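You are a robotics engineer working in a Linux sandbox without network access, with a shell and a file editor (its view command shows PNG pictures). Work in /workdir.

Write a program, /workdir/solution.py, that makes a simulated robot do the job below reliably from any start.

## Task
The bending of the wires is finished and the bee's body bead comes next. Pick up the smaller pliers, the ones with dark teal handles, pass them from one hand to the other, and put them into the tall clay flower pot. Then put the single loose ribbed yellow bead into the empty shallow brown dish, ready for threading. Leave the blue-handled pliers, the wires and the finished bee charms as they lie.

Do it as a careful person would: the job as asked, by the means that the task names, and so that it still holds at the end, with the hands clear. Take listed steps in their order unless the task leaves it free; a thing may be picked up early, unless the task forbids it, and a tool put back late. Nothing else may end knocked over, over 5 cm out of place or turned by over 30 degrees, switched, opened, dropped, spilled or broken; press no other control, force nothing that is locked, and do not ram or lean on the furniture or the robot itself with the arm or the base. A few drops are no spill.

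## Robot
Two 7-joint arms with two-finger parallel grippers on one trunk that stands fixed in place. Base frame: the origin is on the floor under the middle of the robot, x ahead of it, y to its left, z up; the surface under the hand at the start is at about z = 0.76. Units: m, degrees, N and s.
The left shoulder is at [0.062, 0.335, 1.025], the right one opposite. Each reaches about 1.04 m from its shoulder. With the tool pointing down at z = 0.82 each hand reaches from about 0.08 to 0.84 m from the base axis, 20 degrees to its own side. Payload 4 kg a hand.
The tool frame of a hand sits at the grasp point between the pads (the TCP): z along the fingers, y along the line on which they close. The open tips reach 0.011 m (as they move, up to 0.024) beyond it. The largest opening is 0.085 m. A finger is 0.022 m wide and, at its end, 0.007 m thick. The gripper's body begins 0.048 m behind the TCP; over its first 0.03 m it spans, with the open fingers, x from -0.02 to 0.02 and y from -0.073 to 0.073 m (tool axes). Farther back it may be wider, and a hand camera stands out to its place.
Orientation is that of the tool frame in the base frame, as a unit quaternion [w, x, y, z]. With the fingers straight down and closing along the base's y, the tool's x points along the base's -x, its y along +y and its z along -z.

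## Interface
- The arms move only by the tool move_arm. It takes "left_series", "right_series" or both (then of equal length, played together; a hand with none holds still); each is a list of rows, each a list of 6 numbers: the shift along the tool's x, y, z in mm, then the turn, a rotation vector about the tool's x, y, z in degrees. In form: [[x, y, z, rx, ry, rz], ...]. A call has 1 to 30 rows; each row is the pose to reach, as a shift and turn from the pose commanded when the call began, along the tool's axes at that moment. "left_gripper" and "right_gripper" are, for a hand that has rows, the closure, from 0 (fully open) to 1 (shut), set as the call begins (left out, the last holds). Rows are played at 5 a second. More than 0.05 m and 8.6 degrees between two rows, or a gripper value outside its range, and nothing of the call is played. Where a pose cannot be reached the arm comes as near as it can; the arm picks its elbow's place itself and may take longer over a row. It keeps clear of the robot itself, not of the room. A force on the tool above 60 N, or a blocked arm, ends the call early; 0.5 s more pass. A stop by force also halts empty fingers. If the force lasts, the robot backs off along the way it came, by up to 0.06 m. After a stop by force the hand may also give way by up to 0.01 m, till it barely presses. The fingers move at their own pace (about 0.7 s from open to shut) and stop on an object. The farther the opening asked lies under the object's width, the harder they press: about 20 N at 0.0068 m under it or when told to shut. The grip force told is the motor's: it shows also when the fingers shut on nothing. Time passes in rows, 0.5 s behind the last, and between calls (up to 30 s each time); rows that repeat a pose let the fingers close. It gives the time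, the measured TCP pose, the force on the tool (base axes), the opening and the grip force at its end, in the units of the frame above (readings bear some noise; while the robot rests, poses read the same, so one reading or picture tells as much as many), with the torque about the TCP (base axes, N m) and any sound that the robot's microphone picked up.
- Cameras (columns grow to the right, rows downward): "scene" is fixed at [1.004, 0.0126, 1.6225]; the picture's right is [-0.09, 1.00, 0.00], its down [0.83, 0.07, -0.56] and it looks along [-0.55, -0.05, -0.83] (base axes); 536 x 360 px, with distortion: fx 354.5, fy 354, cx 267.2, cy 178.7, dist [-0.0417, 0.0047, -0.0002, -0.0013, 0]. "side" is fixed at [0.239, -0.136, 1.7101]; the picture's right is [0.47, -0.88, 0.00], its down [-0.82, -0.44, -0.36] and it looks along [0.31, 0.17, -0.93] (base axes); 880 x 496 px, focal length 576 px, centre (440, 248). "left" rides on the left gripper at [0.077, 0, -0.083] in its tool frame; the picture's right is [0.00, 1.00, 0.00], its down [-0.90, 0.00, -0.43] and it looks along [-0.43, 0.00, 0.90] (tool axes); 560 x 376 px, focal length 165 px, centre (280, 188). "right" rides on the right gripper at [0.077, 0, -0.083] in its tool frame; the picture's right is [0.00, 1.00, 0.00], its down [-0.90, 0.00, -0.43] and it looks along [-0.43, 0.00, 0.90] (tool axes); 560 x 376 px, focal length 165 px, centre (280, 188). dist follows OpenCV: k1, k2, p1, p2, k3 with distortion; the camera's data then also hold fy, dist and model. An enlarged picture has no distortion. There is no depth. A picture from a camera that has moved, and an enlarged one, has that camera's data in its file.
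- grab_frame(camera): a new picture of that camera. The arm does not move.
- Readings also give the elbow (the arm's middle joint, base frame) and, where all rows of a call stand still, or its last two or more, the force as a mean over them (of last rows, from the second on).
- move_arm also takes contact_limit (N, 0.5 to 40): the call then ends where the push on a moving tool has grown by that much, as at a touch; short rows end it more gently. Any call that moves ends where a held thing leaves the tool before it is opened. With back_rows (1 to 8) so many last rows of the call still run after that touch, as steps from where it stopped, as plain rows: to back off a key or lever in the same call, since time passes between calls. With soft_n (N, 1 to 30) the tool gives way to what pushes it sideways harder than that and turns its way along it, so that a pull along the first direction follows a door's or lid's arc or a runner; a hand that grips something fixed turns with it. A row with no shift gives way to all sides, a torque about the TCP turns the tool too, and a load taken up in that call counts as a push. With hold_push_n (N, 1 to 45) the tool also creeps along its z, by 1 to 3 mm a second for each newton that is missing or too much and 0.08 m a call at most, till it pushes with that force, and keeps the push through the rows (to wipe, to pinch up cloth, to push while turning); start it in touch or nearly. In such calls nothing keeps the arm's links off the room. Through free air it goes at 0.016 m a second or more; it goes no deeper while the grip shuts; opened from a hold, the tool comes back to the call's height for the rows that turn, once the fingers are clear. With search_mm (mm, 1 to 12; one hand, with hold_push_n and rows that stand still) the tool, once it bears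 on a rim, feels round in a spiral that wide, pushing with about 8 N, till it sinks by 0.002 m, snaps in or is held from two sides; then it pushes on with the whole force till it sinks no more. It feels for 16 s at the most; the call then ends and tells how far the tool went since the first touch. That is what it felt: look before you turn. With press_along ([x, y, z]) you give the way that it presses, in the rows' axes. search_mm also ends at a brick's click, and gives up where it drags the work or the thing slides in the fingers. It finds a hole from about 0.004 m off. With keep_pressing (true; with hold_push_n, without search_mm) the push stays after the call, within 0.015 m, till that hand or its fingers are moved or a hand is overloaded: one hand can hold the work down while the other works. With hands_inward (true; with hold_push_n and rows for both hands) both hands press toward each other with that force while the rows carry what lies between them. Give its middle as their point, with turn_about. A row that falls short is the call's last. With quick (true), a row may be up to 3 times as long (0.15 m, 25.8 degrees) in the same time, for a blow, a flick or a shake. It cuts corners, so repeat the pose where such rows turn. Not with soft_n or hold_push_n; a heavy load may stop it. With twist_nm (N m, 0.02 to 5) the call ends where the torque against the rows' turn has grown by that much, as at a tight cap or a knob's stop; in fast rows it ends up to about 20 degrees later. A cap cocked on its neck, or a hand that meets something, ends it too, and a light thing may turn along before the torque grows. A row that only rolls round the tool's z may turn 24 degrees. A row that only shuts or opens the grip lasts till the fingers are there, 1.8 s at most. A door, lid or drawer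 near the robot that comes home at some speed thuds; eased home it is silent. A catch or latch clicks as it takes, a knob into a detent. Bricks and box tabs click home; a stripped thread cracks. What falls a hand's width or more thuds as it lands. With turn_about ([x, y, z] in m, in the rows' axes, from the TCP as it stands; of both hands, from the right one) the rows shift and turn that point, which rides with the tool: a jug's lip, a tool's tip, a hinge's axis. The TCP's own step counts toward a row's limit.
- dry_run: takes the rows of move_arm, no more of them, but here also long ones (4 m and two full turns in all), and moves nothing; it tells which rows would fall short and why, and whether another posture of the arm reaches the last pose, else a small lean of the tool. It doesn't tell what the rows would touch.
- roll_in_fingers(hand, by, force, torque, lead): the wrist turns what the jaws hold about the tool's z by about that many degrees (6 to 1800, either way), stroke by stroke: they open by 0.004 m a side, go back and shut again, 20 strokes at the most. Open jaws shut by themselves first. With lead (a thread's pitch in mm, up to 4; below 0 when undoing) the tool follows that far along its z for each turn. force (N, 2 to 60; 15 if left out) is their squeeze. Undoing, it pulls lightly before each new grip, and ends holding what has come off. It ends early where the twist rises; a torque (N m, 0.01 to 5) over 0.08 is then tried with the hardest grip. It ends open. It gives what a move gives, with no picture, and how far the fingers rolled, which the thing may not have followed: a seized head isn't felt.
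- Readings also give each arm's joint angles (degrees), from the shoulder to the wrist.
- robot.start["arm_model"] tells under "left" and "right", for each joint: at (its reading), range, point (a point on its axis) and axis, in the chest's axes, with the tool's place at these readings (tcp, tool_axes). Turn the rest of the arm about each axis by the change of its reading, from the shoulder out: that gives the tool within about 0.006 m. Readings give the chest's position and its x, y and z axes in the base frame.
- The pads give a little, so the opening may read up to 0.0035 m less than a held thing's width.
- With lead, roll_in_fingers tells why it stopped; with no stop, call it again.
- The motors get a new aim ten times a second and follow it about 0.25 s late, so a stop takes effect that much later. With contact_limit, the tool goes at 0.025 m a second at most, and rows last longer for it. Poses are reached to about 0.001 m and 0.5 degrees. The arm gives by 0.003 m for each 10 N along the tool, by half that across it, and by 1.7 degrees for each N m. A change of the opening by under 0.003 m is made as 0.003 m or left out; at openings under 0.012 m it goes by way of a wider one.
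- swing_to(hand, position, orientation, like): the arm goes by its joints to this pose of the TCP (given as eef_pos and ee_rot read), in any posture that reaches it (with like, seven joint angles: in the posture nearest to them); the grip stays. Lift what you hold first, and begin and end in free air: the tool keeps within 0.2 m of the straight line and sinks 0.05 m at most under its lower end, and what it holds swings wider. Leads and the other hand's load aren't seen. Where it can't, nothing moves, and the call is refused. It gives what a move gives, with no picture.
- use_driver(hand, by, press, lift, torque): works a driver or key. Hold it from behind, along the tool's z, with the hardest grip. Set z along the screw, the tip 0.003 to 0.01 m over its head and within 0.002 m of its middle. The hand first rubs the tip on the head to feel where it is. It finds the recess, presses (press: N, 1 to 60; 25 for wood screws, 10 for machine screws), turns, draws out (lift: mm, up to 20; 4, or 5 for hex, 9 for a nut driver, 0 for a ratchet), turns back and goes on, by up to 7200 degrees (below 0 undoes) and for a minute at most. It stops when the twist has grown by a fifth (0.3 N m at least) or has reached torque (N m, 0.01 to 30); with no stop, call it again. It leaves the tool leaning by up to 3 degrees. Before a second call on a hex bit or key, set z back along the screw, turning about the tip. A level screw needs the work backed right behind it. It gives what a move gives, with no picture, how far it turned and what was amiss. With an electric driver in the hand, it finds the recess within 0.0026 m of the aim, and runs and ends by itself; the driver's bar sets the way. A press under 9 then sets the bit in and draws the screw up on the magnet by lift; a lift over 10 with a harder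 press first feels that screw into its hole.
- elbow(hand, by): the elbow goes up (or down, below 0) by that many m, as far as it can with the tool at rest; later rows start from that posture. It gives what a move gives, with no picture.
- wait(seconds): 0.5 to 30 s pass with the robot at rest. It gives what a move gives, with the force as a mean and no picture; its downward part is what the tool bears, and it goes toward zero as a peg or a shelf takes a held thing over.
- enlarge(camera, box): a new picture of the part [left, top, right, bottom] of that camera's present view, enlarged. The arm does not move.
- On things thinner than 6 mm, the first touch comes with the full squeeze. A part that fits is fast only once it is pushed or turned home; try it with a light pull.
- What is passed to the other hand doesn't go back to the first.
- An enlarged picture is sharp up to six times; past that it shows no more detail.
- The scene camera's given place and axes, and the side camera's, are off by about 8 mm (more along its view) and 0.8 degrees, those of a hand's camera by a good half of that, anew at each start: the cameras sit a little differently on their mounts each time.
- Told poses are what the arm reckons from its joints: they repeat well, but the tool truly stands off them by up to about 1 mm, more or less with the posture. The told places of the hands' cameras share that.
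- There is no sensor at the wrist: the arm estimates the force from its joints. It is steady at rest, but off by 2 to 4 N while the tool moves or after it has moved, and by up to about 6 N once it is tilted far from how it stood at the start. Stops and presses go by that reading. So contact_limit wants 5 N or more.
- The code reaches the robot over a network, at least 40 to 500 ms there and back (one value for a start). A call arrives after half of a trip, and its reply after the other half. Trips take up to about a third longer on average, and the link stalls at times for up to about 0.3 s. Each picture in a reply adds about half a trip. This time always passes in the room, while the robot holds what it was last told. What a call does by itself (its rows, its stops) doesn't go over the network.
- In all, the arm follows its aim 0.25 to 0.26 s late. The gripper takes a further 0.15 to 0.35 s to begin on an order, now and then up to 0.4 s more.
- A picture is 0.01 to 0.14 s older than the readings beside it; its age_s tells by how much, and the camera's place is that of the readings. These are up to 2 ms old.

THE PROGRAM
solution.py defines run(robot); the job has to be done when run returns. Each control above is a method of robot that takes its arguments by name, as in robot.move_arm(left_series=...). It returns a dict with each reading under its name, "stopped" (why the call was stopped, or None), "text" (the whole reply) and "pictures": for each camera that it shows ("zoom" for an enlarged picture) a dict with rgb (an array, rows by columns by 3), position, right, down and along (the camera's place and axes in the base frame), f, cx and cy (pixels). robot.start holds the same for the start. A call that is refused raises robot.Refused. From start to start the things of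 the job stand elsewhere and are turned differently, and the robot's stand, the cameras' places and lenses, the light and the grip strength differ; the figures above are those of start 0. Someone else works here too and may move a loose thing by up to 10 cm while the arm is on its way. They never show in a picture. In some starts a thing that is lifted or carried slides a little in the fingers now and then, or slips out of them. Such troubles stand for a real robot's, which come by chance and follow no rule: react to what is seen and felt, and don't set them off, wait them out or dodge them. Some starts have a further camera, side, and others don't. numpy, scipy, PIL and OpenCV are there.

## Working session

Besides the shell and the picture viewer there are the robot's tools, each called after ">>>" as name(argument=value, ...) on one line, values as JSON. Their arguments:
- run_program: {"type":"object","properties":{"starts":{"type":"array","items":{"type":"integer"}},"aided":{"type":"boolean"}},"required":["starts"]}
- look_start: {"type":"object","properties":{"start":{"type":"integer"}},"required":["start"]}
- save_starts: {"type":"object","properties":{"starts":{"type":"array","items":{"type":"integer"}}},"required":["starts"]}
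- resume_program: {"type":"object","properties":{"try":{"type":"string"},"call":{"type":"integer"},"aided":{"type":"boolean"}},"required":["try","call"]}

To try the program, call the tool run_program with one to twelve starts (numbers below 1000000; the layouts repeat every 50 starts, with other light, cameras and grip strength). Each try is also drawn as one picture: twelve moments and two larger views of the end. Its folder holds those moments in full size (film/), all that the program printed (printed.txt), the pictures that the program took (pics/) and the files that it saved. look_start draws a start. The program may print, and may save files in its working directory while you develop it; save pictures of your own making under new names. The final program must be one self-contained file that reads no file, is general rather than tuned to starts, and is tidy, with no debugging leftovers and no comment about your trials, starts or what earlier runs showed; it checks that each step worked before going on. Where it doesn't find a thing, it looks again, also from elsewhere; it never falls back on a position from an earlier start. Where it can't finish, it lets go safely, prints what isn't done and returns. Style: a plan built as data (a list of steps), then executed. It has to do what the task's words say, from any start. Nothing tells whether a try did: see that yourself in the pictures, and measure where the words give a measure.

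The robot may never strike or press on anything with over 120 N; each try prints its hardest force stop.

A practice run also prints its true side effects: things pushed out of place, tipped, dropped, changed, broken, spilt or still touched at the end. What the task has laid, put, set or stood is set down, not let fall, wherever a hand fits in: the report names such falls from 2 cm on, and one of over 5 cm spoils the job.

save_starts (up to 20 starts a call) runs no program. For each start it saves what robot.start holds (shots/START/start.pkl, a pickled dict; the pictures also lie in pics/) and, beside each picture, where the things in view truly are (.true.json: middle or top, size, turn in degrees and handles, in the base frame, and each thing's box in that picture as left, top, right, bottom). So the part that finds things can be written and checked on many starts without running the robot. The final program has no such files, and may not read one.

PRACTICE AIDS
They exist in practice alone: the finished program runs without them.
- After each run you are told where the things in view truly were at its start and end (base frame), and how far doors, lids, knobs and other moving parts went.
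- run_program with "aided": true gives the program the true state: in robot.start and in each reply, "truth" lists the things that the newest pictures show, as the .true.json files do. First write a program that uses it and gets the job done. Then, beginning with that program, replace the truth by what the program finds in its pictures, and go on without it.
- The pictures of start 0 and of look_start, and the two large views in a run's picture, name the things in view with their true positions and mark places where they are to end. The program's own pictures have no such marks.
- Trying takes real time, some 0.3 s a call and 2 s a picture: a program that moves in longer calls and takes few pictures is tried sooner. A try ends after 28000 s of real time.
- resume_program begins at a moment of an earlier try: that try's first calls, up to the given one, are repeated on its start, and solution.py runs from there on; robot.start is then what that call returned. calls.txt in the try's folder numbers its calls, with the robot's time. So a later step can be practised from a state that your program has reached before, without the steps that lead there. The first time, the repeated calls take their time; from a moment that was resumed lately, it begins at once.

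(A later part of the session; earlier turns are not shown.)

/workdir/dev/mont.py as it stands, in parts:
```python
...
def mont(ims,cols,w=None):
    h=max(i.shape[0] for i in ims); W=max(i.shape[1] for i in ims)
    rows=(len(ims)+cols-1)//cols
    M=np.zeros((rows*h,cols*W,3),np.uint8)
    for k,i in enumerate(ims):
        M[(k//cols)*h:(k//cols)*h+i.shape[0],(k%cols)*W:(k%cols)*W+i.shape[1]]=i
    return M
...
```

```bash
cd /workdir; cat src/e_hand.py; cat dev/lib.py dev/truth.py dev/util.py dev/mont.py
```

```text
# ----------------------------------------------------------------------------- the hands

FULLY_OPEN = 0.085
TIP_REACH, PAD_HALF_WIDTH = 0.0237, 0.011  # of nearly shut fingers, from the TCP
TOOL_LENGTH, ARM_REACH = 0.3095, 0.724  # wrist to TCP; shoulder to wrist with the elbow a little bent
FINGERS_DOWN = np.diag([1.0, -1.0, -1.0])
REST_POSTURE = [0.0, 20.0, 0.0, 85.0, 0.0, 75.0, 0.0]


class Setback(Exception):
    """A step did not work out."""


def hand_balls(opening):
    """Balls (x, y, z, radius) that cover a hand, in the tool frame; the first four are its pads."""
    y = opening / 2
    pairs = [(0, y + 0.004, 0.014, 0.012), (0, y + 0.006, -0.004, 0.013), (0, y + 0.016, -0.028, 0.02),
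             (0, 0.046 + y / 5, -0.068, 0.024), (0.058, 0.025, -0.15, 0.028)]
    singles = [(0, 0, -0.07, 0.026), (-0.042, 0, -0.099, 0.027), (0.079, 0, -0.097, 0.026)]
    singles += [(0, 0, z, 0.045) for z in np.arange(-0.125, -0.32, -0.045)]
    return np.array([(x, side * y, z, r) for x, y, z, r in pairs for side in (1, -1)] + singles)


def pointing(heading, pitch=0.0):
    """Tool axes with the camera towards the heading and the fingers swung that way from straight down."""
    return turn(UP * heading) @ turn([0, -pitch, 0]) @ FINGERS_DOWN


class Hand:
    """One arm with its gripper and camera."""

    def __init__(self, rig, name):
        self.rig, self.name = rig, name
        self.side = 1.0 if name == "left" else -1.0
        start = rig.robot.start
        self.shoulder = np.array(start["chest position"]) + start["arm_model"][name]["point"][1]
        self.home = Pose([0.45, self.side * 0.33, 1.07], pointing(0.0, 10.0))
        self.reach = ARM_REACH
        self.asked_opening = FULLY_OPEN
        self.load = np.zeros((0, 3))  # points of what it holds, in the tool frame
        view = View(start["pictures"][name])
        self.lens = view
        self.mount = self.pose.inverse() @ Pose(view.position, view.axes.T)
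        self.mount_error = mount_error(view, self.pose, self.opening)[0]

    @property
    def pose(self):
        w, x, y, z = self.rig.readings[self.name + "_ee_rot"]
        return Pose(self.rig.readings[self.name + "_eef_pos"], Rotation.from_quat([x, y, z, w]).as_matrix())

    @property
    def opening(self):
        return self.rig.readings[self.name + "_opening"]

    @property
    def holds(self):
        """The fingers were told to shut and something keeps them apart."""
        return self.asked_opening == 0 and 0.004 < self.opening < 0.03

    # Seeing

    def look(self, points=None):
        """A picture of the hand's camera, enlarged on the points if any are given."""
        if points is None:
            picture = self.rig.robot.grab_frame(camera=self.name)["pictures"][self.name]
        else:
            local = (self.pose @ self.mount).local(points) - self.mount_error
            pixels = self.lens.centre + self.lens.focal * local[:, :2] / np.maximum(local[:, 2:], 0.01)
            low, high, size = pixels.min(0), pixels.max(0), self.lens.size
            half = size * np.clip(((high - low) / size).max(), 1 / 6, 0.95) / 2
            middle = np.clip((low + high) / 2, half, size - half)
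            box = [int(v) for v in (*(middle - half), *(middle + half))]
            picture = self.rig.robot.enlarge(camera=self.name, box=box)["pictures"]["zoom"]
        return View(picture, self.lens.white, self.mount_error)

    def look_round(self, point, half):
        return self.look(point + half * np.array([level(a) for a in range(0, 360, 45)]))

    def calibrate(self):
        points = self.pose.place(pad_outline(self.opening + 0.03)[0])
        error, contrast = mount_error(self.look(points), self.pose, self.opening)
        if contrast > 0.3:
            self.mount_error = self.mount_error + error

    # Reach

    def outward(self, point):
        return azimuth(point - self.shoulder)

    def stretch(self, pose):
        return np.linalg.norm(pose.p - TOOL_LENGTH * pose.z - self.shoulder)

    def lean_and_twist(self, pose):
        """The tool's turn away from straight down, and the camera's heading counted from straight outward."""
        axis = np.cross(-UP, pose.z)
        lean = axis / max(np.linalg.norm(axis), 1e-9) * np.degrees(np.arccos(np.clip(-pose.z[2], -1, 1)))
        return lean, wrap(azimuth(turn(-lean) @ pose.x) - self.outward(pose.p))

    def reaches(self, pose):
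        return 0.3 < self.stretch(pose) < self.reach and abs(self.lean_and_twist(pose)[1]) < 125

    def drawn_in(self, pose):
        """The pose, moved level towards the shoulder as far as it takes to reach it."""
        wrist = pose.p - TOOL_LENGTH * pose.z - self.shoulder
        excess = np.hypot(*wrist[:2]) - np.sqrt(max((ARM_REACH + 0.002) ** 2 - wrist[2] ** 2, 0.01))
        return pose.shifted(-max(excess, 0.0) * level(azimuth(wrist)))

    def lowest(self, pose):
        """Height of the lowest part of the hand or of its load."""
        balls = hand_balls(self.opening)
        return np.r_[pose.place(balls[:, :3])[:, 2] - balls[:, 3], pose.place(self.load)[:, 2] - 0.005].min()

    # Moving

    def way(self, start, goal, step):
        """Poses from start to goal; the camera never swings past the shoulder, where the wrist has its stop."""
        (lean_a, twist_a), (lean_b, twist_b) = self.lean_and_twist(start), self.lean_and_twist(goal)
        heading_a, heading_b = twist_a + self.outward(start.p), twist_b + self.outward(goal.p)
        if start.apart(goal)[1] < 20:
            heading_b = heading_a + wrap(heading_b - heading_a)
        angle = np.linalg.norm(lean_b - lean_a) + abs(heading_b - heading_a)
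        count = int(max(np.linalg.norm(goal.p - start.p) / step, angle / min(7.5, 220 * step))) + 1
        return [Pose(start.p + t * (goal.p - start.p),
                     turn(lean_a + t * (lean_b - lean_a)) @ pointing(heading_a + t * (heading_b - heading_a)))
                for t in np.arange(1, count + 1) / count]

    def play(self, rows, opening=None, **options):
        if opening is not None:
            self.asked_opening = opening
            options[self.name + "_gripper"] = float(np.clip(1 - opening / FULLY_OPEN, 0, 1))
        held = self.holds and opening is None
        reply = self.rig.call("move_arm", **{self.name + "_series": rows}, **options)
        if held and reply["stopped"] and not options:
            self.rig.call("wait", seconds=0.7)
        return reply["stopped"]

    def follow(self, poses, opening=None, **options):
        """Go through the poses; tells whether something stopped the hand."""
        poses, held = list(poses), self.holds and opening is None
        while poses:
            here, rows, last = self.pose.inverse(), [], self.pose
            while poses and len(rows) < 30 and self.pose.apart(poses[0])[1] < 160:
                gap, angle = last.apart(poses[0])
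                if gap > 0.048 or angle > 8.4:
                    poses[:1] = self.way(last, poses[0], 0.03)
                last = poses.pop(0)
                row = here @ last
                rows.append([float(v) for v in (*(row.p * 1000), *turn_vector(row.axes))])
            stopped = self.play(rows, opening, **options)
            opening = None
            if held and not self.holds:
                raise Setback("it slipped out of the %s hand" % self.name)
            if stopped or self.pose.apart(last)[0] > 0.02:
                return bool(stopped)
        return False

    def check_at(self, goal):
        gap, angle = self.pose.apart(goal)
        if gap > 0.006 or angle > 3:
            raise Setback("the %s hand fell short of its aim by %.0f mm, %.0f degrees" % (self.name, gap * 1000, angle))

    def go(self, goal, opening=None, step=0.03):
        """Straight to a pose, through free air."""
        self.follow(self.way(self.pose, goal, step), opening)
        self.check_at(goal)

    def feel_to(self, goal, force=7.0):
        """Slowly towards a pose; tells whether the hand met something first."""
        return self.follow(self.way(self.pose, goal, 0.003), contact_limit=force)

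    def travel(self, goal, height, opening=None):
        """To a pose by a way on which all of the hand and its load crosses above the height."""
        def raised(pose):
            return self.drawn_in(pose.shifted(UP * max(height - self.lowest(pose), 0.0)))

        step = 0.03 if self.holds else 0.04
        for _ in range(2):
            first, last = raised(self.pose), raised(goal)
            corners = [self.pose, first] + [raised(pose) for pose in self.way(first, last, step)] + [goal]
            poses = [pose for a, b in zip(corners, corners[1:]) if a.apart(b)[0] > 0.001 or a.apart(b)[1] > 0.2
                     for pose in self.way(a, b, 0.046 if b.apart(a)[0] < 0.046 else step)]
            blocked = self.follow(poses or [goal], opening)
            gap, angle = self.pose.apart(goal)
            if blocked or (gap < 0.006 and angle < 3):
                break
            if self.holds:
                self.rig.call("elbow", hand=self.name, by=0.2)
            else:
                self.unwind(height)
        self.check_at(goal)

    def unwind(self, height):
        """Rise, and swing to the home pose in a relaxed posture of the arm."""
        above = self.drawn_in(self.pose.shifted(UP * max(height + 0.06 - self.lowest(self.pose), 0.0)))
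        self.follow(self.way(self.pose, above, 0.04))
        if flat_distance(self.pose.p, self.home.p) > 0.3:
            self.follow(self.way(self.pose, Pose(self.home.p, self.pose.axes), 0.04))
        self.swing_home()

    def swing_home(self):
        x, y, z, w = Rotation.from_matrix(self.home.axes).as_quat()
        try:
            self.rig.call("swing_to", hand=self.name, position=self.home.p.tolist(),
                          orientation=[float(v) for v in (w, x, y, z)], like=REST_POSTURE)
        except self.rig.robot.Refused:
            self.follow(self.way(self.pose, self.home, 0.04))

    def set_fingers(self, opening):
        """Open or shut on the spot, and wait till the fingers have come to rest."""
        self.play([[0.0] * 6] * 5, opening)
        for _ in range(3):
            squeezing = self.rig.readings[self.name + "_finger_force"] > 6
            if squeezing if opening == 0 else abs(self.opening - opening) < 0.004:
                break
            self.rig.call("wait", seconds=0.5)
        if opening > 0:
            self.load = np.zeros((0, 3))


class Rig:
    """The robot: its latest readings, its hands and its fixed cameras."""

    def __init__(self, robot):
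        self.robot = robot
        self.readings = robot.start
        self.left, self.right = Hand(self, "left"), Hand(self, "right")
        self.first_views = {name: View(robot.start["pictures"][name])
                            for name in ("scene", "side") if name in robot.start["pictures"]}

    def call(self, control, **arguments):
        self.readings = getattr(self.robot, control)(**arguments)
        return self.readings

    def other(self, hand):
        return self.right if hand is self.left else self.left

    def fixed_view(self, name):
        return View(self.robot.grab_frame(camera=name)["pictures"][name], self.first_views[name].white)


import glob,sys,pickle,json
sys.path.insert(0,'/workdir/dev')
for _f in sorted(glob.glob('/workdir/src/*.py')): exec(compile(open(_f).read(),_f,'exec'))
from truth import truth,pliers_pose
from mont import mont
from util import load
def start(s): return pickle.load(open(f'/workdir/shots/{s}/start.pkl','rb'))
def tool_of(d,h):
    w,x,y,z=d[h+'_ee_rot']; return Pose(d[h+'_eef_pos'],Rotation.from_quat([x,y,z,w]).as_matrix())
import json,glob,numpy as np
def truth(s):
    th={}
    for f in glob.glob(f'/workdir/shots/{s}/pics/*.true.json'):
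        for t in json.load(open(f))['things']: th.setdefault(t['name'],t)
    return th
def pliers_pose(t):
    a=np.radians(t['yaw']-11.3); ex=np.array([np.cos(a),np.sin(a)]); ey=np.array([-ex[1],ex[0]])
    return np.array(t['centre'][:2])+0.0205*ex+0.0095*ey,a
import cv2,json,numpy as np,pickle
def load(path):
    c=json.load(open(path+'.json')); c={k:(np.array(v) if isinstance(v,list) else v) for k,v in c.items()}
    c['rgb']=cv2.imread(path+'.png')[:,:,::-1].copy(); return c
def project(c,P):
    d=np.asarray(P)-c['position']; z=d@c['along']; x=d@c['right']/z; y=d@c['down']/z
    if c.get('dist') is not None:
        k1,k2,p1,p2,k3=c['dist']; r2=x*x+y*y; k=1+k1*r2+k2*r2**2+k3*r2**3
        x,y=x*k+2*p1*x*y+p2*(r2+2*x*x),y*k+p1*(r2+2*y*y)+2*p2*x*y
    return np.stack([c['cx']+c['f']*x,c['cy']+c.get('fy',c['f'])*y],-1)
def rect(c,o,ex,ey,w,h,res):
    u,v=np.meshgrid((np.arange(w)-w/2)*res,(np.arange(h)-h/2)*res)
    P=np.asarray(o)+u[...,None]*np.asarray(ex)+v[...,None]*np.asarray(ey)
    m=project(c,P).astype(np.float32)-0.5
    return cv2.remap(c['rgb'],m[...,0],m[...,1],cv2.INTER_CUBIC)
def grid(im,res,step=0.01):
    im=im.copy(); h,w=im.shape[:2]; n=step/res
    ov=im.copy()
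    for k in range(-30,31):
        x=int(round(w/2+k*n)); y=int(round(h/2+k*n))
        cv2.line(ov,(x,0),(x,h),(255,0,0) if k else (255,255,0),1); cv2.line(ov,(0,y),(w,y),(255,0,0) if k else (255,255,0),1)
    return cv2.addWeighted(im,0.7,ov,0.3,0)
import sys,pickle,numpy as np,cv2
def mont(ims,cols,w=None):
    h=max(i.shape[0] for i in ims); W=max(i.shape[1] for i in ims)
    rows=(len(ims)+cols-1)//cols
    M=np.zeros((rows*h,cols*W,3),np.uint8)
    for k,i in enumerate(ims):
        M[(k//cols)*h:(k//cols)*h+i.shape[0],(k%cols)*W:(k%cols)*W+i.shape[1]]=i
    return M
if __name__=='__main__':
    cam=sys.argv[1]; cols=int(sys.argv[2]); out=sys.argv[3]
    ims=[]
    for s in sys.argv[4:]:
        d=pickle.load(open(f'shots/{s}/start.pkl','rb'))
        i=d['pictures'][cam]['rgb'][:,:,::-1].copy()
        cv2.putText(i,s,(5,20),0,0.7,(0,0,255),2); ims.append(i)
    cv2.imwrite(out,mont(ims,cols))
```

```bash
cd /workdir; cat dev/base.py; cat solution.py; cat runs/006_start0/calls.txt | cut -c1-220; ls runs/006_start0/pics runs/006_start0; head -c 5000 runs/006_start0/printed.txt
```

```text
import numpy as np, time
from scipy.spatial.transform import Rotation as Rot
def R_of(q): return Rot.from_quat([q[1],q[2],q[3],q[0]]).as_matrix()
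def q_of(R):
    x,y,z,w=Rot.from_matrix(R).as_quat(); return [float(w),float(x),float(y),float(z)]
def frame(z,x):
    z=np.array(z,float); z/=np.linalg.norm(z); x=np.array(x,float); x-=z*(x@z); x/=np.linalg.norm(x)
    return np.stack([x,np.cross(z,x),z],1)
class B:
    def __init__(s,robot): s.robot=robot; s.r=robot.start
    def pose(s,h): return np.array(s.r[h+'_eef_pos']),R_of(s.r[h+'_ee_rot'])
    def rep(s,h,tag=''):
        r=s.r; print(tag,h,r['t'],r[h+'_eef_pos'],r[h+'_ee_rot'],'F',r[h+'_contact_force'],'o',r[h+'_opening'],r[h+'_finger_force'],r[h+'_joint angles'],r['stopped'],[l for l in r['text'].split('\n') if not l.startswith(('left_','right_','chest','t:')) and 'joints allow' not in l])
    def go(s,hand,p,R=None,grip=None,step=0.04,hold=0,tag='',**kw):
        p0,R0=s.pose(hand)
        if R is None: R=R0
        if p is None: p=p0
        d=R0.T@(np.array(p)-p0); rv=Rot.from_matrix(R0.T@R).as_rotvec(degrees=True)
        n=min(int(max(np.linalg.norm(d)/step,np.linalg.norm(rv)/7.5))+1,30-hold)
        rows=[[float(v) for v in list(d*1000*k/n)+list(rv*k/n)] for k in list(range(1,n+1))+[n]*hold]
        kw[hand+'_series']=rows
        if grip is not None: kw[hand+'_gripper']=grip
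        s.r=s.robot.move_arm(**kw); s.rep(hand,tag); return s.r
    def swing(s,hand,p,R,like=None):
        kw={} if like is None else {'like':[float(v) for v in like]}
        s.r=s.robot.swing_to(hand=hand,position=[float(v) for v in p],orientation=q_of(R),**kw); s.rep(hand,'swing')
import numpy as np, time
from scipy.spatial.transform import Rotation as Rot
def R_of(q): return Rot.from_quat([q[1],q[2],q[3],q[0]]).as_matrix()
def q_of(R):
    x,y,z,w=Rot.from_matrix(R).as_quat(); return [float(w),float(x),float(y),float(z)]
def frame(z,x):
    z=np.array(z,float); z/=np.linalg.norm(z); x=np.array(x,float); x-=z*(x@z); x/=np.linalg.norm(x)
    return np.stack([x,np.cross(z,x),z],1)
class B:
    def __init__(s,robot): s.robot=robot; s.r=robot.start
    def pose(s,h): return np.array(s.r[h+'_eef_pos']),R_of(s.r[h+'_ee_rot'])
    def rep(s,h,tag=''):
        r=s.r; print(tag,h,r['t'],r[h+'_eef_pos'],r[h+'_ee_rot'],'F',r[h+'_contact_force'],'o',r[h+'_opening'],r[h+'_finger_force'],r[h+'_joint angles'],r['stopped'],[l for l in r['text'].split('\n') if not l.startswith(('left_','right_','chest','t:')) and 'joints allow' not in l])
    def go(s,hand,p,R=None,grip=None,step=0.04,hold=0,tag='',**kw):
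        p0,R0=s.pose(hand)
        if R is None: R=R0
        if p is None: p=p0
        d=R0.T@(np.array(p)-p0); rv=Rot.from_matrix(R0.T@R).as_rotvec(degrees=True)
        n=min(int(max(np.linalg.norm(d)/step,np.linalg.norm(rv)/7.5))+1,30-hold)
        rows=[[float(v) for v in list(d*1000*k/n)+list(rv*k/n)] for k in list(range(1,n+1))+[n]*hold]
        kw[hand+'_series']=rows
        if grip is not None: kw[hand+'_gripper']=grip
        s.r=s.robot.move_arm(**kw); s.rep(hand,tag); return s.r
    def swing(s,hand,p,R,like=None):
        kw={} if like is None else {'like':[float(v) for v in like]}
        s.r=s.robot.swing_to(hand=hand,position=[float(v) for v in p],orientation=q_of(R),**kw); s.rep(hand,'swing')
import pickle
def run(robot):
    b=B(robot); out=[]
    def shot(h,box,tag):
        r=robot.enlarge(camera=h,box=box)
        out.append((tag,h,r['pictures']['zoom'],b.pose(h),b.r[h+'_opening'],r['truth']))
    for h,sg in(('right',-1),('left',1)):
        shot(h,[190,195,370,315],'pads')
        c=np.array([0.55,sg*0.42,0.76]) if h=='left' else np.array([0.52,-0.36,0.76])
        D=frame([0,0,-1],[0,-sg*1,0])
        b.swing(h,c+[0,0,0.2],D)
        for yaw,tilt,dist in((-90,0,0.06),(-30,0,0.16),(0,0,0.05),(0,35,0.08),(30,-20,0.1),(90,0,0.06),(90,20,0.13)):
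            R=Rot.from_euler('ZY',[yaw,-tilt],degrees=True).as_matrix()@frame([0,0,-1],[1,0,0])
            b.go(h,c-R[:,2]*dist,R,hold=1)
            shot(h,[140,60,420,248],'sfm')
        shot(h,[190,195,370,315],'pads')
        b.go(h,c+[0,0,0.25])
    pickle.dump(out,open('cal.pkl','wb'))
1 6.5 s swing_to
2 8.9 s move_arm
3 9.4 s enlarge
4 11.5 s move_arm
5 12.0 s enlarge
6 15.0 s move_arm
7 15.4 s enlarge
8 17.7 s move_arm
9 18.4 s enlarge
10 20.0 s move_arm
11 23.1 s move_arm
12 23.5 s enlarge
13 31.7 s swing_to
14 32.1 s enlarge
15 34.8 s move_arm
16 35.3 s enlarge
17 38.3 s move_arm
18 38.8 s enlarge
19 41.7 s move_arm
20 43.1 s move_arm
21 43.7 s enlarge
22 44.4 s enlarge
23 46.6 s move_arm
24 49.1 s move_arm
25 51.0 s move_arm
26 51.5 s enlarge
27 54.0 s move_arm
28 57.7 s move_arm
29 58.2 s enlarge
30 60.8 s move_arm
31 63.6 s move_arm
32 64.1 s enlarge
runs/006_start0:
calls.txt
film
film.png
pics
printed.txt
solution.py

runs/006_start0/pics:
000_left.json
000_left.png
000_right.json
000_right.png
000_scene.json
000_scene.png
000_side.json
000_side.png
004_zoom.json
004_zoom.png
006_zoom.json
006_zoom.png
009_zoom.json
009_zoom.png
012_zoom.json
012_zoom.png
016_zoom.json
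016_zoom.png
019_zoom.json
019_zoom.png
021_zoom.json
021_zoom.png
024_zoom.json
024_zoom.png
027_zoom.json
027_zoom.png
029_zoom.json
029_zoom.png
034_zoom.json
034_zoom.png
038_zoom.json
038_zoom.png
042_zoom.json
042_zoom.png
swing right 6.5 [0.7034, -0.1461, 0.9604] [-0.002, 0.946, 0.325, 0.001] F [1.3, 0.1, 0.4] o 0.0853 0.0 [18.2, 57.4, 10.9, 29.3, -9.5, 93.7, 25.0] None []
 right 8.9 [0.7033, -0.147, 0.8191] [0.0, 0.947, 0.321, -0.002] F [-0.2, -0.5, -0.7] o 0.0385 0.1 [19.9, 61.7, 12.1, 46.4, -11.2, 72.9, 26.8] None []
 right 11.5 [0.7041, -0.1456, 0.7854] [0.001, 0.947, 0.321, 0.002] F [0.8, 0.3, 0.6] o 0.0385 0.0 [20.0, 63.6, 11.7, 48.6, -11.2, 68.4, 26.9] None []
 right 15.0 [0.7038, -0.1455, 0.7856] [0.001, 0.947, 0.321, 0.002] F [0.7, -0.1, 0.4] o 0.0143 19.6 [20.1, 63.6, 11.8, 48.7, -11.2, 68.4, 26.8] None []
   T {'name': 'round nose pliers', 'centre': [0.719, -0.124, 0.764], 'size': [0.134, 0.032, 0.01], 'yaw': -143.0, 'tilt': 1, 'foot_top_z': [0.758, 0.771], 'handles': [[0.753, -0.108, 0.765]]}
   T {'name': 'ribbed bead', 'centre': [0.81, -0.057, 0.766], 'size': [0.02, 0.011, 0.011], 'yaw': -143.0, 'tilt': 0, 'foot_top_z': [0.76, 0.771]}
   T {'name': 'pliers handle', 'centre': [0.741, -0.13, 0.765], 'moves': 'turns', 'axis': [0.01, 0.01, -1.0], 'pivot': [0.707, -0.143, 0.764], 'now': -0.0, 'shut_open': [0.0, 23.0]}
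   T {'name': 'long nose pliers', 'centre': [0.821, 0.073, 0.765], 'size': [0.17, 0.038, 0.012], 'yaw': -20.0, 'tilt': 1, 'foot_top_z': [0.758, 0.773], 'handles': [[0.78, 0.097, 0.766]]}
   T {'name': 'pliers handle', 'centre': [0.816, 0.096, 0.765], 'moves': 'turns', 'axis': [-0.02, 0.01, -1.0], 'pivot': [0.846, 0.073, 0.765], 'now': 0.0, 'shut_open': [0.0, 34.0]}
 right 17.7 [0.7039, -0.1468, 0.8803] [0.001, 0.946, 0.326, 0.0] F [0.4, 0.0, -1.1] o 0.0143 20.0 [19.4, 58.7, 11.7, 41.4, -9.9, 80.6, 26.3] None []
   T {'name': 'round nose pliers', 'centre': [0.718, -0.124, 0.859], 'size': [0.134, 0.032, 0.01], 'yaw': -142.0, 'tilt': 1, 'foot_top_z': [0.853, 0.865], 'handles': [[0.753, -0.109, 0.86]]}
   T {'name': 'ribbed bead', 'centre': [0.81, -0.057, 0.766], 'size': [0.02, 0.011, 0.011], 'yaw': -143.0, 'tilt': 0, 'foot_top_z': [0.76, 0.771]}
   T {'name': 'pliers handle', 'centre': [0.741, -0.131, 0.859], 'moves': 'turns', 'axis': [0.01, 0.01, -1.0], 'pivot': [0.707, -0.144, 0.859], 'now': -0.0, 'shut_open': [0.0, 23.0]}
   T {'name': 'long nose pliers', 'centre': [0.821, 0.073, 0.765], 'size': [0.17, 0.038, 0.012], 'yaw': -20.0, 'tilt': 1, 'foot_top_z': [0.758, 0.773], 'handles': [[0.78, 0.097, 0.766]]}
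   T {'name': 'pliers handle', 'centre': [0.816, 0.096, 0.765], 'moves': 'turns', 'axis': [-0.02, 0.01, -1.0], 'pivot': [0.846, 0.073, 0.765], 'now': 0.0, 'shut_open': [0.0, 34.0]}
 right 20.0 [0.7034, -0.1451, 0.9601] [0.001, 0.947, 0.322, -0.002] F [0.4, 0.5, -0.7] o 0.0143 19.7 [18.5, 57.8, 11.5, 28.5, -9.7, 94.3, 24.5] None []
 right 23.1 [0.4995, -0.1351, 0.9445] [-0.272, 0.652, 0.652, 0.274] F [0.9, 0.6, 1.1] o 0.0143 19.7 [-20.8, 34.1, -25.6, 103.3, -41.0, 52.4, 117.0] None []
   T {'name': 'round nose pliers', 'centre': [0.492, -0.102, 0.946], 'size': [0.134, 0.032, 0.01], 'yaw': -91.0, 'tilt': 46, 'foot_top_z': [0.895, 0.998], 'handles': [[0.501, -0.076, 0.973]]}
   T {'name': 'ribbed bead', 'centre': [0.81, -0.057, 0.766], 'size': [0.02, 0.011, 0.011], 'yaw': -143.0, 'tilt': 0, 'foot_top_z': [0.76, 0.771]}
   T {'name': 'pliers handle', 'centre': [0.511, -0.093, 0.956], 'moves': 'turns', 'axis': [0.01, 0.72, -0.7], 'pivot': [0.5, -0.117, 0.931], 'now': -0.0, 'shut_open': [0.0, 23.0]}
   T {'name': 'long nose pliers', 'centre': [0.821, 0.073, 0.765], 'size': [0.17, 0.038, 0.012], 'yaw': -20.0, 'tilt': 1, 'foot_top_z': [0.758, 0.773], 'handles': [[0.78, 0.097, 0.766]]}
   T {'name': 'pliers handle', 'centre': [0.816, 0.096, 0.765], 'moves': 'turns', 'axis': [-0.02, 0.01, -1.0], 'pivot': [0.846, 0.073, 0.765], 'now': 0.0, 'shut_open': [0.0, 34.0]}
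[1. 0. 0.]
swing left 31.7 [0.5206, 0.0014, 1.051] [0.381, 0.925, -0.003, 0.0] F [-1.6, -1.0, 1.7] o 0.0853 0.0 [18.0, 26.5, 7.1, 88.2, -52.8, 66.1, 11.5] None []
   T {'name': 'round nose pliers', 'centre': [0.492, -0.102, 0.946], 'size': [0.134, 0.032, 0.01], 'yaw': -91.0, 'tilt': 46, 'foot_top_z': [0.895, 0.997], 'handles': [[0.501, -0.076, 0.972]]}
   T {'name': 'ribbed bead', 'centre': [0.81, -0.057, 0.766], 'size': [0.02, 0.011, 0.011], 'yaw': -143.0, 'tilt': 0, 'foot_top_z': [0.76, 0.771]}
   T {'name': 'pliers handle', 'centre': [0.511, -0.093, 0.955], 'moves': 'turns', 'axis': [0.01, 0.72, -0.7], 'pivot': [0.501, -0.117, 0.931], 'now': -0.0, 'shut_open': [0.0, 23.0]}
   T {'name': 'long nose pliers', 'centre': [0.821, 0.073, 0.765], 'size': [0.17, 0.038, 0.012], 'yaw': -20.0, 'tilt': 1, 'foot_top_z': [0.758, 0.773], 'handles': [[0.78, 0.097, 0.766]]}
   T {'name': 'pliers handle', 'centre': [0.816, 0.096, 0.765], 'moves': 'turns', 'axis': [-0.02, 0.01, -1.0], 'pivot': [0.846, 0.073, 0.765], 'now': 0.0, 'shut_open': [0.0, 34.0]}
 left 34.8 [0.5194, -0.0634, 0.9872] [0.383, 0.924, 0.004, 0.0] F [-2.3, -0.5, 1.0] o 0.0432 0.0 [23.1, 32.8, 3.8, 90.7, -57.8, 54.7, 14.0] None []
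   T {'name': 'round nose pliers', 'centre': [0.492, -0.102, 0.946], '
```

View /workdir/start0/pics/000_scene.png

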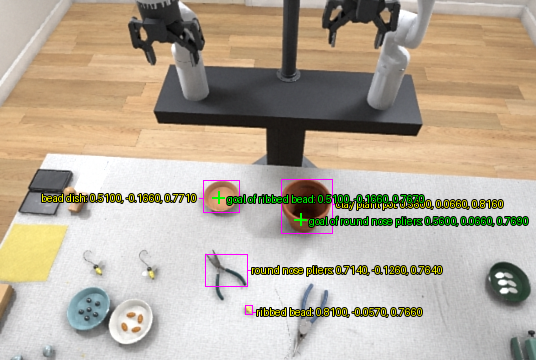

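View /workdir/runs/006_start0/film.png

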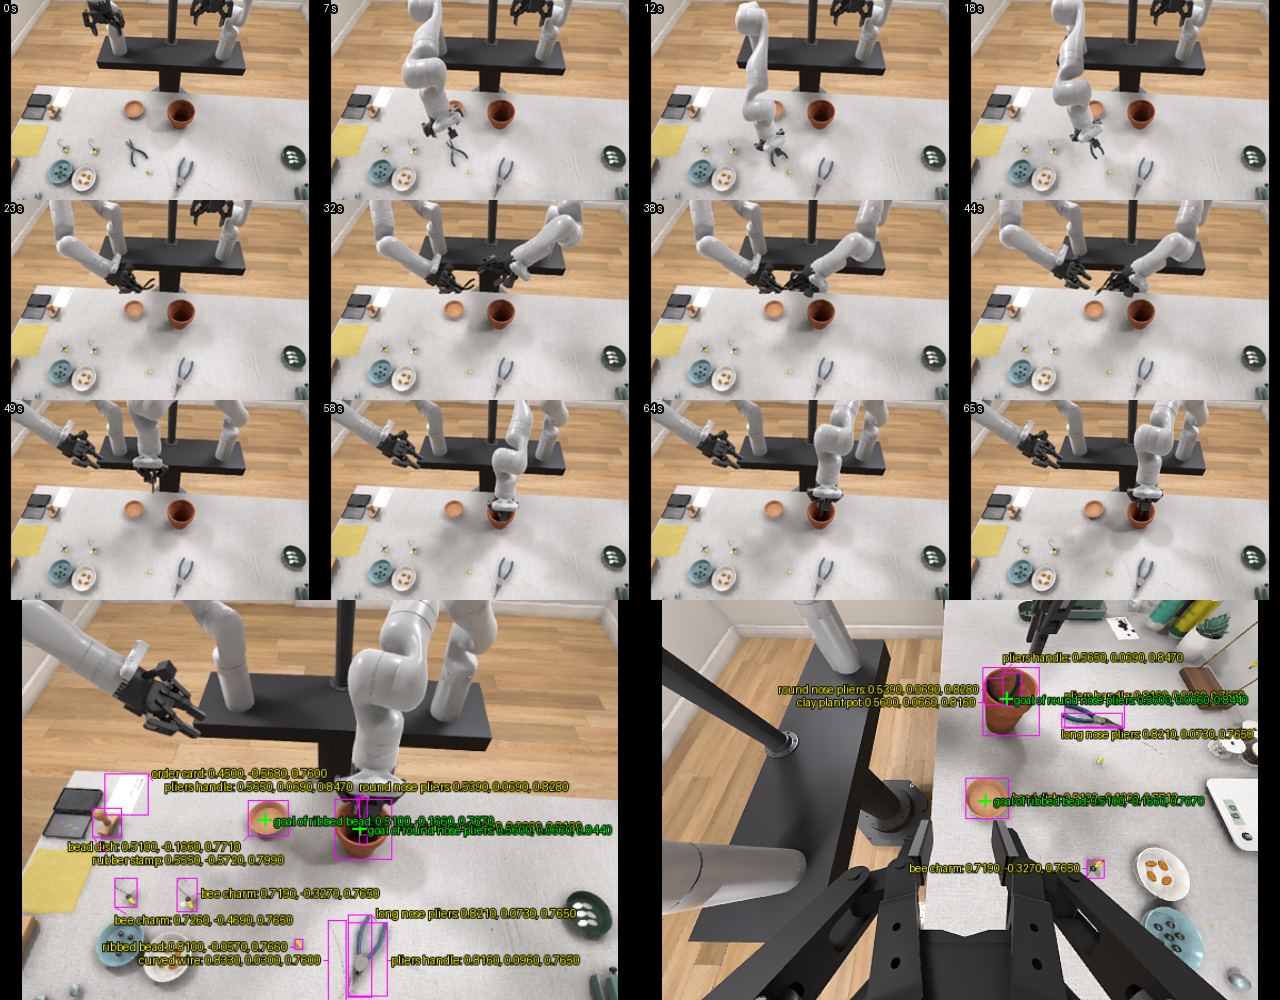

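```bash
cd /workdir; sed -n '28,200p' runs/006_start0/solution.py; grep -v "long nose\|ribbed\|0.816, 0.096" runs/006_start0/printed.txt | cut -c1-250 | tail -60; python3 -c "
import sys; sys.path.insert(0,'dev')
from mont import mont; import cv2,glob
ims=[]
for f in sorted(glob.glob('runs/006_start0/pics/*zoom.png')):
    i=cv2.imread(f); i=cv2.resize(i,None,fx=0.7,fy=0.7); cv2.putText(i,f[-12:-9],(5,20),0,0.7,(0,0,255),2); ims.append(i)
cv2.imwrite('pics/m006.png',mont(ims,4))"
```

```text
    return {t['name']:t for t in r['truth']}
def show(r):
    for t in r['truth']:
        if 'plier' in t['name'] or 'ribbed' in t['name']: print('   T',t)
def run(robot):
    b=B(robot); T=tr(robot.start)
    t=T['round nose pliers']
    a=np.radians(t['yaw']-11.3); ex=np.array([np.cos(a),np.sin(a),0]); ey=np.array([-ex[1],ex[0],0])
    p=np.array(t['centre'])+0.0205*ex+0.0095*ey; p[2]=0.76
    R=frame([0,0,-1],-ex)
    b.swing('right',p+[0,0,0.2],R)
    b.go('right',p+[0,0,0.06],R,0.55)
    robot.enlarge(camera='right',box=[160,100,400,320])
    b.go('right',p+[0,0,0.0252],R,step=0.01)
    robot.enlarge(camera='right',box=[160,100,400,320])
    b.go('right',None,None,1.0,hold=5)
    show(robot.enlarge(camera='right',box=[160,100,400,320]))
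    b.go('right',p+[0,0,0.12],R,step=0.02)
    show(robot.enlarge(camera='right',box=[160,100,400,320]))
    # handover
    s=np.sqrt(.5)
    xP=np.array([0,-s,-s]); zP=np.array([0,-s,s]); yP=np.cross(zP,xP); O=np.array([0.5,-0.12,0.93])
    Rg=frame(-zP,-xP)
    b.go('right',p+[0,0,0.2],R)
    b.go('right',O+zP*0.0202,Rg)
    show(robot.enlarge(camera='right',box=[160,100,400,320]))
    Rt=frame(xP,yP)
    print(yP)
    G=O-0.081*xP+0.02*yP
    b.swing('left',G-0.09*xP,Rt)
    show(robot.enlarge(camera='left',box=[160,100,400,320]))
    b.go('left',G,Rt,0.5,step=0.02)
    show(robot.enlarge(camera='right',box=[160,100,400,320]))
    b.go('left',None,None,1.0,hold=5); b.rep('right')
    show(robot.enlarge(camera='right',box=[160,100,400,320]))
    b.go('right',None,None,0.5,hold=4); b.rep('left')
    b.go('right',O+zP*0.08,Rg)
    show(robot.enlarge(camera='right',box=[160,100,400,320]))
    show(robot.enlarge(camera='left',box=[160,100,400,320]))
    b.go('right',[0.45,-0.3,1.05],Rg)
    c=np.array(T['clay plant pot']['centre'])
    Rd=frame([0,0,-1],[1,0,0]) if yP[0]>0 else frame([0,0,-1],[-1,0,0])
    b.go('left',G+[0,0,0.05],Rd)
    b.go('left',[c[0]+0.02*yP[0],c[1],1.03],Rd)
    show(robot.enlarge(camera='left',box=[160,100,400,320]))
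    b.go('left',[c[0]+0.02*yP[0],c[1],0.92],Rd,step=0.02)
    b.go('left',[c[0]+0.02*yP[0],c[1],0.88],Rd,step=0.003,contact_limit=5)
    show(robot.enlarge(camera='left',box=[160,100,400,320]))
    b.go('left',None,None,0.6,hold=4)
    b.go('left',[c[0]+0.02*yP[0],c[1],0.97],Rd,step=0.01)
    show(robot.enlarge(camera='left',box=[160,100,400,320]))
swing right 6.5 [0.7034, -0.1461, 0.9604] [-0.002, 0.946, 0.325, 0.001] F [1.3, 0.1, 0.4] o 0.0853 0.0 [18.2, 57.4, 10.9, 29.3, -9.5, 93.7, 25.0] None []
 right 8.9 [0.7033, -0.147, 0.8191] [0.0, 0.947, 0.321, -0.002] F [-0.2, -0.5, -0.7] o 0.0385 0.1 [19.9, 61.7, 12.1, 46.4, -11.2, 72.9, 26.8] None []
 right 11.5 [0.7041, -0.1456, 0.7854] [0.001, 0.947, 0.321, 0.002] F [0.8, 0.3, 0.6] o 0.0385 0.0 [20.0, 63.6, 11.7, 48.6, -11.2, 68.4, 26.9] None []
 right 15.0 [0.7038, -0.1455, 0.7856] [0.001, 0.947, 0.321, 0.002] F [0.7, -0.1, 0.4] o 0.0143 19.6 [20.1, 63.6, 11.8, 48.7, -11.2, 68.4, 26.8] None []
   T {'name': 'round nose pliers', 'centre': [0.719, -0.124, 0.764], 'size': [0.134, 0.032, 0.01], 'yaw': -143.0, 'tilt': 1, 'foot_top_z': [0.758, 0.771], 'handles': [[0.753, -0.108, 0.765]]}
   T {'name': 'pliers handle', 'centre': [0.741, -0.13, 0.765], 'moves': 'turns', 'axis': [0.01, 0.01, -1.0], 'pivot': [0.707, -0.143, 0.764], 'now': -0.0, 'shut_open': [0.0, 23.0]}
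 right 17.7 [0.7039, -0.1468, 0.8803] [0.001, 0.946, 0.326, 0.0] F [0.4, 0.0, -1.1] o 0.0143 20.0 [19.4, 58.7, 11.7, 41.4, -9.9, 80.6, 26.3] None []
   T {'name': 'round nose pliers', 'centre': [0.718, -0.124, 0.859], 'size': [0.134, 0.032, 0.01], 'yaw': -142.0, 'tilt': 1, 'foot_top_z': [0.853, 0.865], 'handles': [[0.753, -0.109, 0.86]]}
   T {'name': 'pliers handle', 'centre': [0.741, -0.131, 0.859], 'moves': 'turns', 'axis': [0.01, 0.01, -1.0], 'pivot': [0.707, -0.144, 0.859], 'now': -0.0, 'shut_open': [0.0, 23.0]}
 right 20.0 [0.7034, -0.1451, 0.9601] [0.001, 0.947, 0.322, -0.002] F [0.4, 0.5, -0.7] o 0.0143 19.7 [18.5, 57.8, 11.5, 28.5, -9.7, 94.3, 24.5] None []
 right 23.1 [0.4995, -0.1351, 0.9445] [-0.272, 0.652, 0.652, 0.274] F [0.9, 0.6, 1.1] o 0.0143 19.7 [-20.8, 34.1, -25.6, 103.3, -41.0, 52.4, 117.0] None []
   T {'name': 'round nose pliers', 'centre': [0.492, -0.102, 0.946], 'size': [0.134, 0.032, 0.01], 'yaw': -91.0, 'tilt': 46, 'foot_top_z': [0.895, 0.998], 'handles': [[0.501, -0.076, 0.973]]}
   T {'name': 'pliers handle', 'centre': [0.511, -0.093, 0.956], 'moves': 'turns', 'axis': [0.01, 0.72, -0.7], 'pivot': [0.5, -0.117, 0.931], 'now': -0.0, 'shut_open': [0.0, 23.0]}
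[1. 0. 0.]
swing left 31.7 [0.5206, 0.0014, 1.051] [0.381, 0.925, -0.003, 0.0] F [-1.6, -1.0, 1.7] o 0.0853 0.0 [18.0, 26.5, 7.1, 88.2, -52.8, 66.1, 11.5] None []
   T {'name': 'round nose pliers', 'centre': [0.492, -0.102, 0.946], 'size': [0.134, 0.032, 0.01], 'yaw': -91.0, 'tilt': 46, 'foot_top_z': [0.895, 0.997], 'handles': [[0.501, -0.076, 0.972]]}
   T {'name': 'pliers handle', 'centre': [0.511, -0.093, 0.955], 'moves': 'turns', 'axis': [0.01, 0.72, -0.7], 'pivot': [0.501, -0.117, 0.931], 'now': -0.0, 'shut_open': [0.0, 23.0]}
 left 34.8 [0.5194, -0.0634, 0.9872] [0.383, 0.924, 0.004, 0.0] F [-2.3, -0.5, 1.0] o 0.0432 0.0 [23.1, 32.8, 3.8, 90.7, -57.8, 54.7, 14.0] None []
   T {'name': 'round nose pliers', 'centre': [0.492, -0.102, 0.946], 'size': [0.134, 0.032, 0.01], 'yaw': -91.0, 'tilt': 46, 'foot_top_z': [0.895, 0.997], 'handles': [[0.501, -0.076, 0.972]]}
   T {'name': 'pliers handle', 'centre': [0.511, -0.093, 0.955], 'moves': 'turns', 'axis': [0.01, 0.71, -0.7], 'pivot': [0.501, -0.117, 0.931], 'now': -0.0, 'shut_open': [0.0, 23.0]}
 left 38.3 [0.5195, -0.0631, 0.9872] [0.383, 0.924, 0.004, 0.001] F [-1.9, 0.1, 0.9] o 0.0096 19.9 [23.2, 32.7, 3.9, 90.6, -57.6, 54.7, 13.8] None []
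 right 38.3 [0.5001, -0.1355, 0.9442] [-0.271, 0.653, 0.652, 0.272] F [0.6, -1.8, 0.6] o 0.0143 20.0 [-20.6, 34.2, -25.4, 103.1, -40.8, 52.5, 116.7] None []
   T {'name': 'round nose pliers', 'centre': [0.492, -0.102, 0.946], 'size': [0.134, 0.032, 0.01], 'yaw': -91.0, 'tilt': 46, 'foot_top_z': [0.895, 0.998], 'handles': [[0.501, -0.077, 0.973]]}
   T {'name': 'pliers handle', 'centre': [0.511, -0.093, 0.956], 'moves': 'turns', 'axis': [0.01, 0.72, -0.69], 'pivot': [0.501, -0.117, 0.931], 'now': -0.0, 'shut_open': [0.0, 23.0]}
 right 41.7 [0.5002, -0.1344, 0.9439] [-0.272, 0.653, 0.653, 0.272] F [0.4, -0.6, 0.6] o 0.0429 0.0 [-20.5, 34.2, -25.5, 103.1, -40.9, 52.4, 116.7] None ['heard: thud']
 left 41.7 [0.5195, -0.0634, 0.9872] [0.383, 0.924, 0.004, 0.001] F [-1.1, -0.1, 0.7] o 0.0096 20.1 [23.1, 32.7, 3.8, 90.7, -57.7, 54.6, 14.0] None ['heard: thud']
 right 43.1 [0.5, -0.1769, 0.9866] [-0.271, 0.653, 0.652, 0.273] F [0.5, 0.7, 0.1] o 0.0429 0.0 [-25.4, 30.2, -24.4, 99.4, -38.2, 62.0, 114.9] None []
   T {'name': 'round nose pliers', 'centre': [0.484, -0.105, 0.944], 'size': [0.134, 0.032, 0.01], 'yaw': -62.0, 'tilt': 45, 'foot_top_z': [0.892, 0.995], 'handles': [[0.479, -0.079, 0.97]]}
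   T {'name': 'pliers handle', 'centre': [0.511, -0.094, 0.956], 'moves': 'turns', 'axis': [0.03, 0.71, -0.71], 'pivot': [0.499, -0.118, 0.932], 'now': 22.6, 'shut_open': [0.0, 23.0]}
   T {'name': 'round nose pliers', 'centre': [0.484, -0.105, 0.944], 'size': [0.134, 0.032, 0.01], 'yaw': -62.0, 'tilt': 45, 'foot_top_z': [0.892, 0.995], 'handles': [[0.479, -0.079, 0.97]]}
   T {'name': 'pliers handle', 'centre': [0.511, -0.093, 0.956], 'moves': 'turns', 'axis': [0.03, 0.71, -0.71], 'pivot': [0.499, -0.118, 0.932], 'now': 22.6, 'shut_open': [0.0, 23.0]}
 right 46.6 [0.4507, -0.3, 1.051] [-0.269, 0.654, 0.655, 0.267] F [0.0, 0.9, 0.2] o 0.0429 0.1 [-40.7, 23.3, -21.2, 95.2, -33.4, 82.1, 120.5] None []
 left 49.1 [0.5201, -0.0625, 1.0379] [0.001, 1.0, 0.0, -0.001] F [-0.6, 1.1, -0.2] o 0.0096 20.0 [48.0, 44.1, 22.0, 43.5, -15.3, 94.4, -33.1] None []
 left 51.0 [0.5805, 0.0657, 1.0299] [0.003, 1.0, -0.001, -0.001] F [-0.9, -0.1, 1.0] o 0.0096 20.0 [35.7, 40.2, 21.5, 52.4, -14.1, 89.3, -18.7] None []
   T {'name': 'round nose pliers', 'centre': [0.544, 0.067, 0.969], 'size': [0.134, 0.032, 0.01], 'yaw': -3.0, 'tilt': 90, 'foot_top_z': [0.9, 1.037], 'handles': [[0.54, 0.067, 1.006]]}
   T {'name': 'pliers handle', 'centre': [0.571, 0.066, 0.986], 'moves': 'turns', 'axis': [0.03, 1.0, -0.01], 'pivot': [0.56, 0.066, 0.952], 'now': 22.6, 'shut_open': [0.0, 23.0]}
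 left 54.0 [0.5807, 0.0661, 0.919] [-0.002, 1.0, 0.0, 0.001] F [-0.7, -0.4, -0.4] o 0.0096 20.0 [37.8, 43.8, 22.3, 67.0, -15.8, 72.0, -16.3] None []
 left 57.7 [0.5802, 0.0667, 0.8897] [-0.002, 1.0, 0.0, 0.002] F [0.3, 0.3, 1.3] o 0.0096 19.8 [37.7, 45.3, 21.7, 69.8, -16.2, 67.8, -15.9] stopped in row 14 (left hand): the force on the tool changed by as much as was asked; the commanded pose now li
   T {'name': 'round nose pliers', 'centre': [0.543, 0.068, 0.829], 'size': [0.134, 0.032, 0.01], 'yaw': -3.0, 'tilt': 90, 'foot_top_z': [0.761, 0.898], 'handles': [[0.539, 0.068, 0.867]]}
   T {'name': 'pliers handle', 'centre': [0.571, 0.067, 0.846], 'moves': 'turns', 'axis': [0.03, 1.0, 0.0], 'pivot': [0.558, 0.067, 0.812], 'now': 22.6, 'shut_open': [0.0, 23.0]}
 left 60.8 [0.5801, 0.0666, 0.8896] [-0.002, 1.0, 0.0, 0.001] F [-0.1, 0.0, 0.7] o 0.0335 0.0 [37.7, 45.3, 21.6, 69.7, -16.2, 67.9, -15.9] None []
 left 63.6 [0.5801, 0.0664, 0.971] [0.003, 1.0, 0.0, 0.002] F [-0.6, 0.0, -0.2] o 0.0341 0.0 [37.0, 41.2, 21.9, 61.9, -14.7, 79.1, -17.4] None []
   T {'name': 'round nose pliers', 'centre': [0.539, 0.069, 0.828], 'size': [0.134, 0.032, 0.01], 'yaw': -4.0, 'tilt': 89, 'foot_top_z': [0.76, 0.896], 'handles': [[0.532, 0.07, 0.866]]}
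   T {'name': 'pliers handle', 'centre': [0.565, 0.069, 0.847], 'moves': 'turns', 'axis': [0.03, 1.0, -0.02], 'pivot': [0.555, 0.068, 0.812], 'now': 22.6, 'shut_open': [0.0, 23.0]}
```

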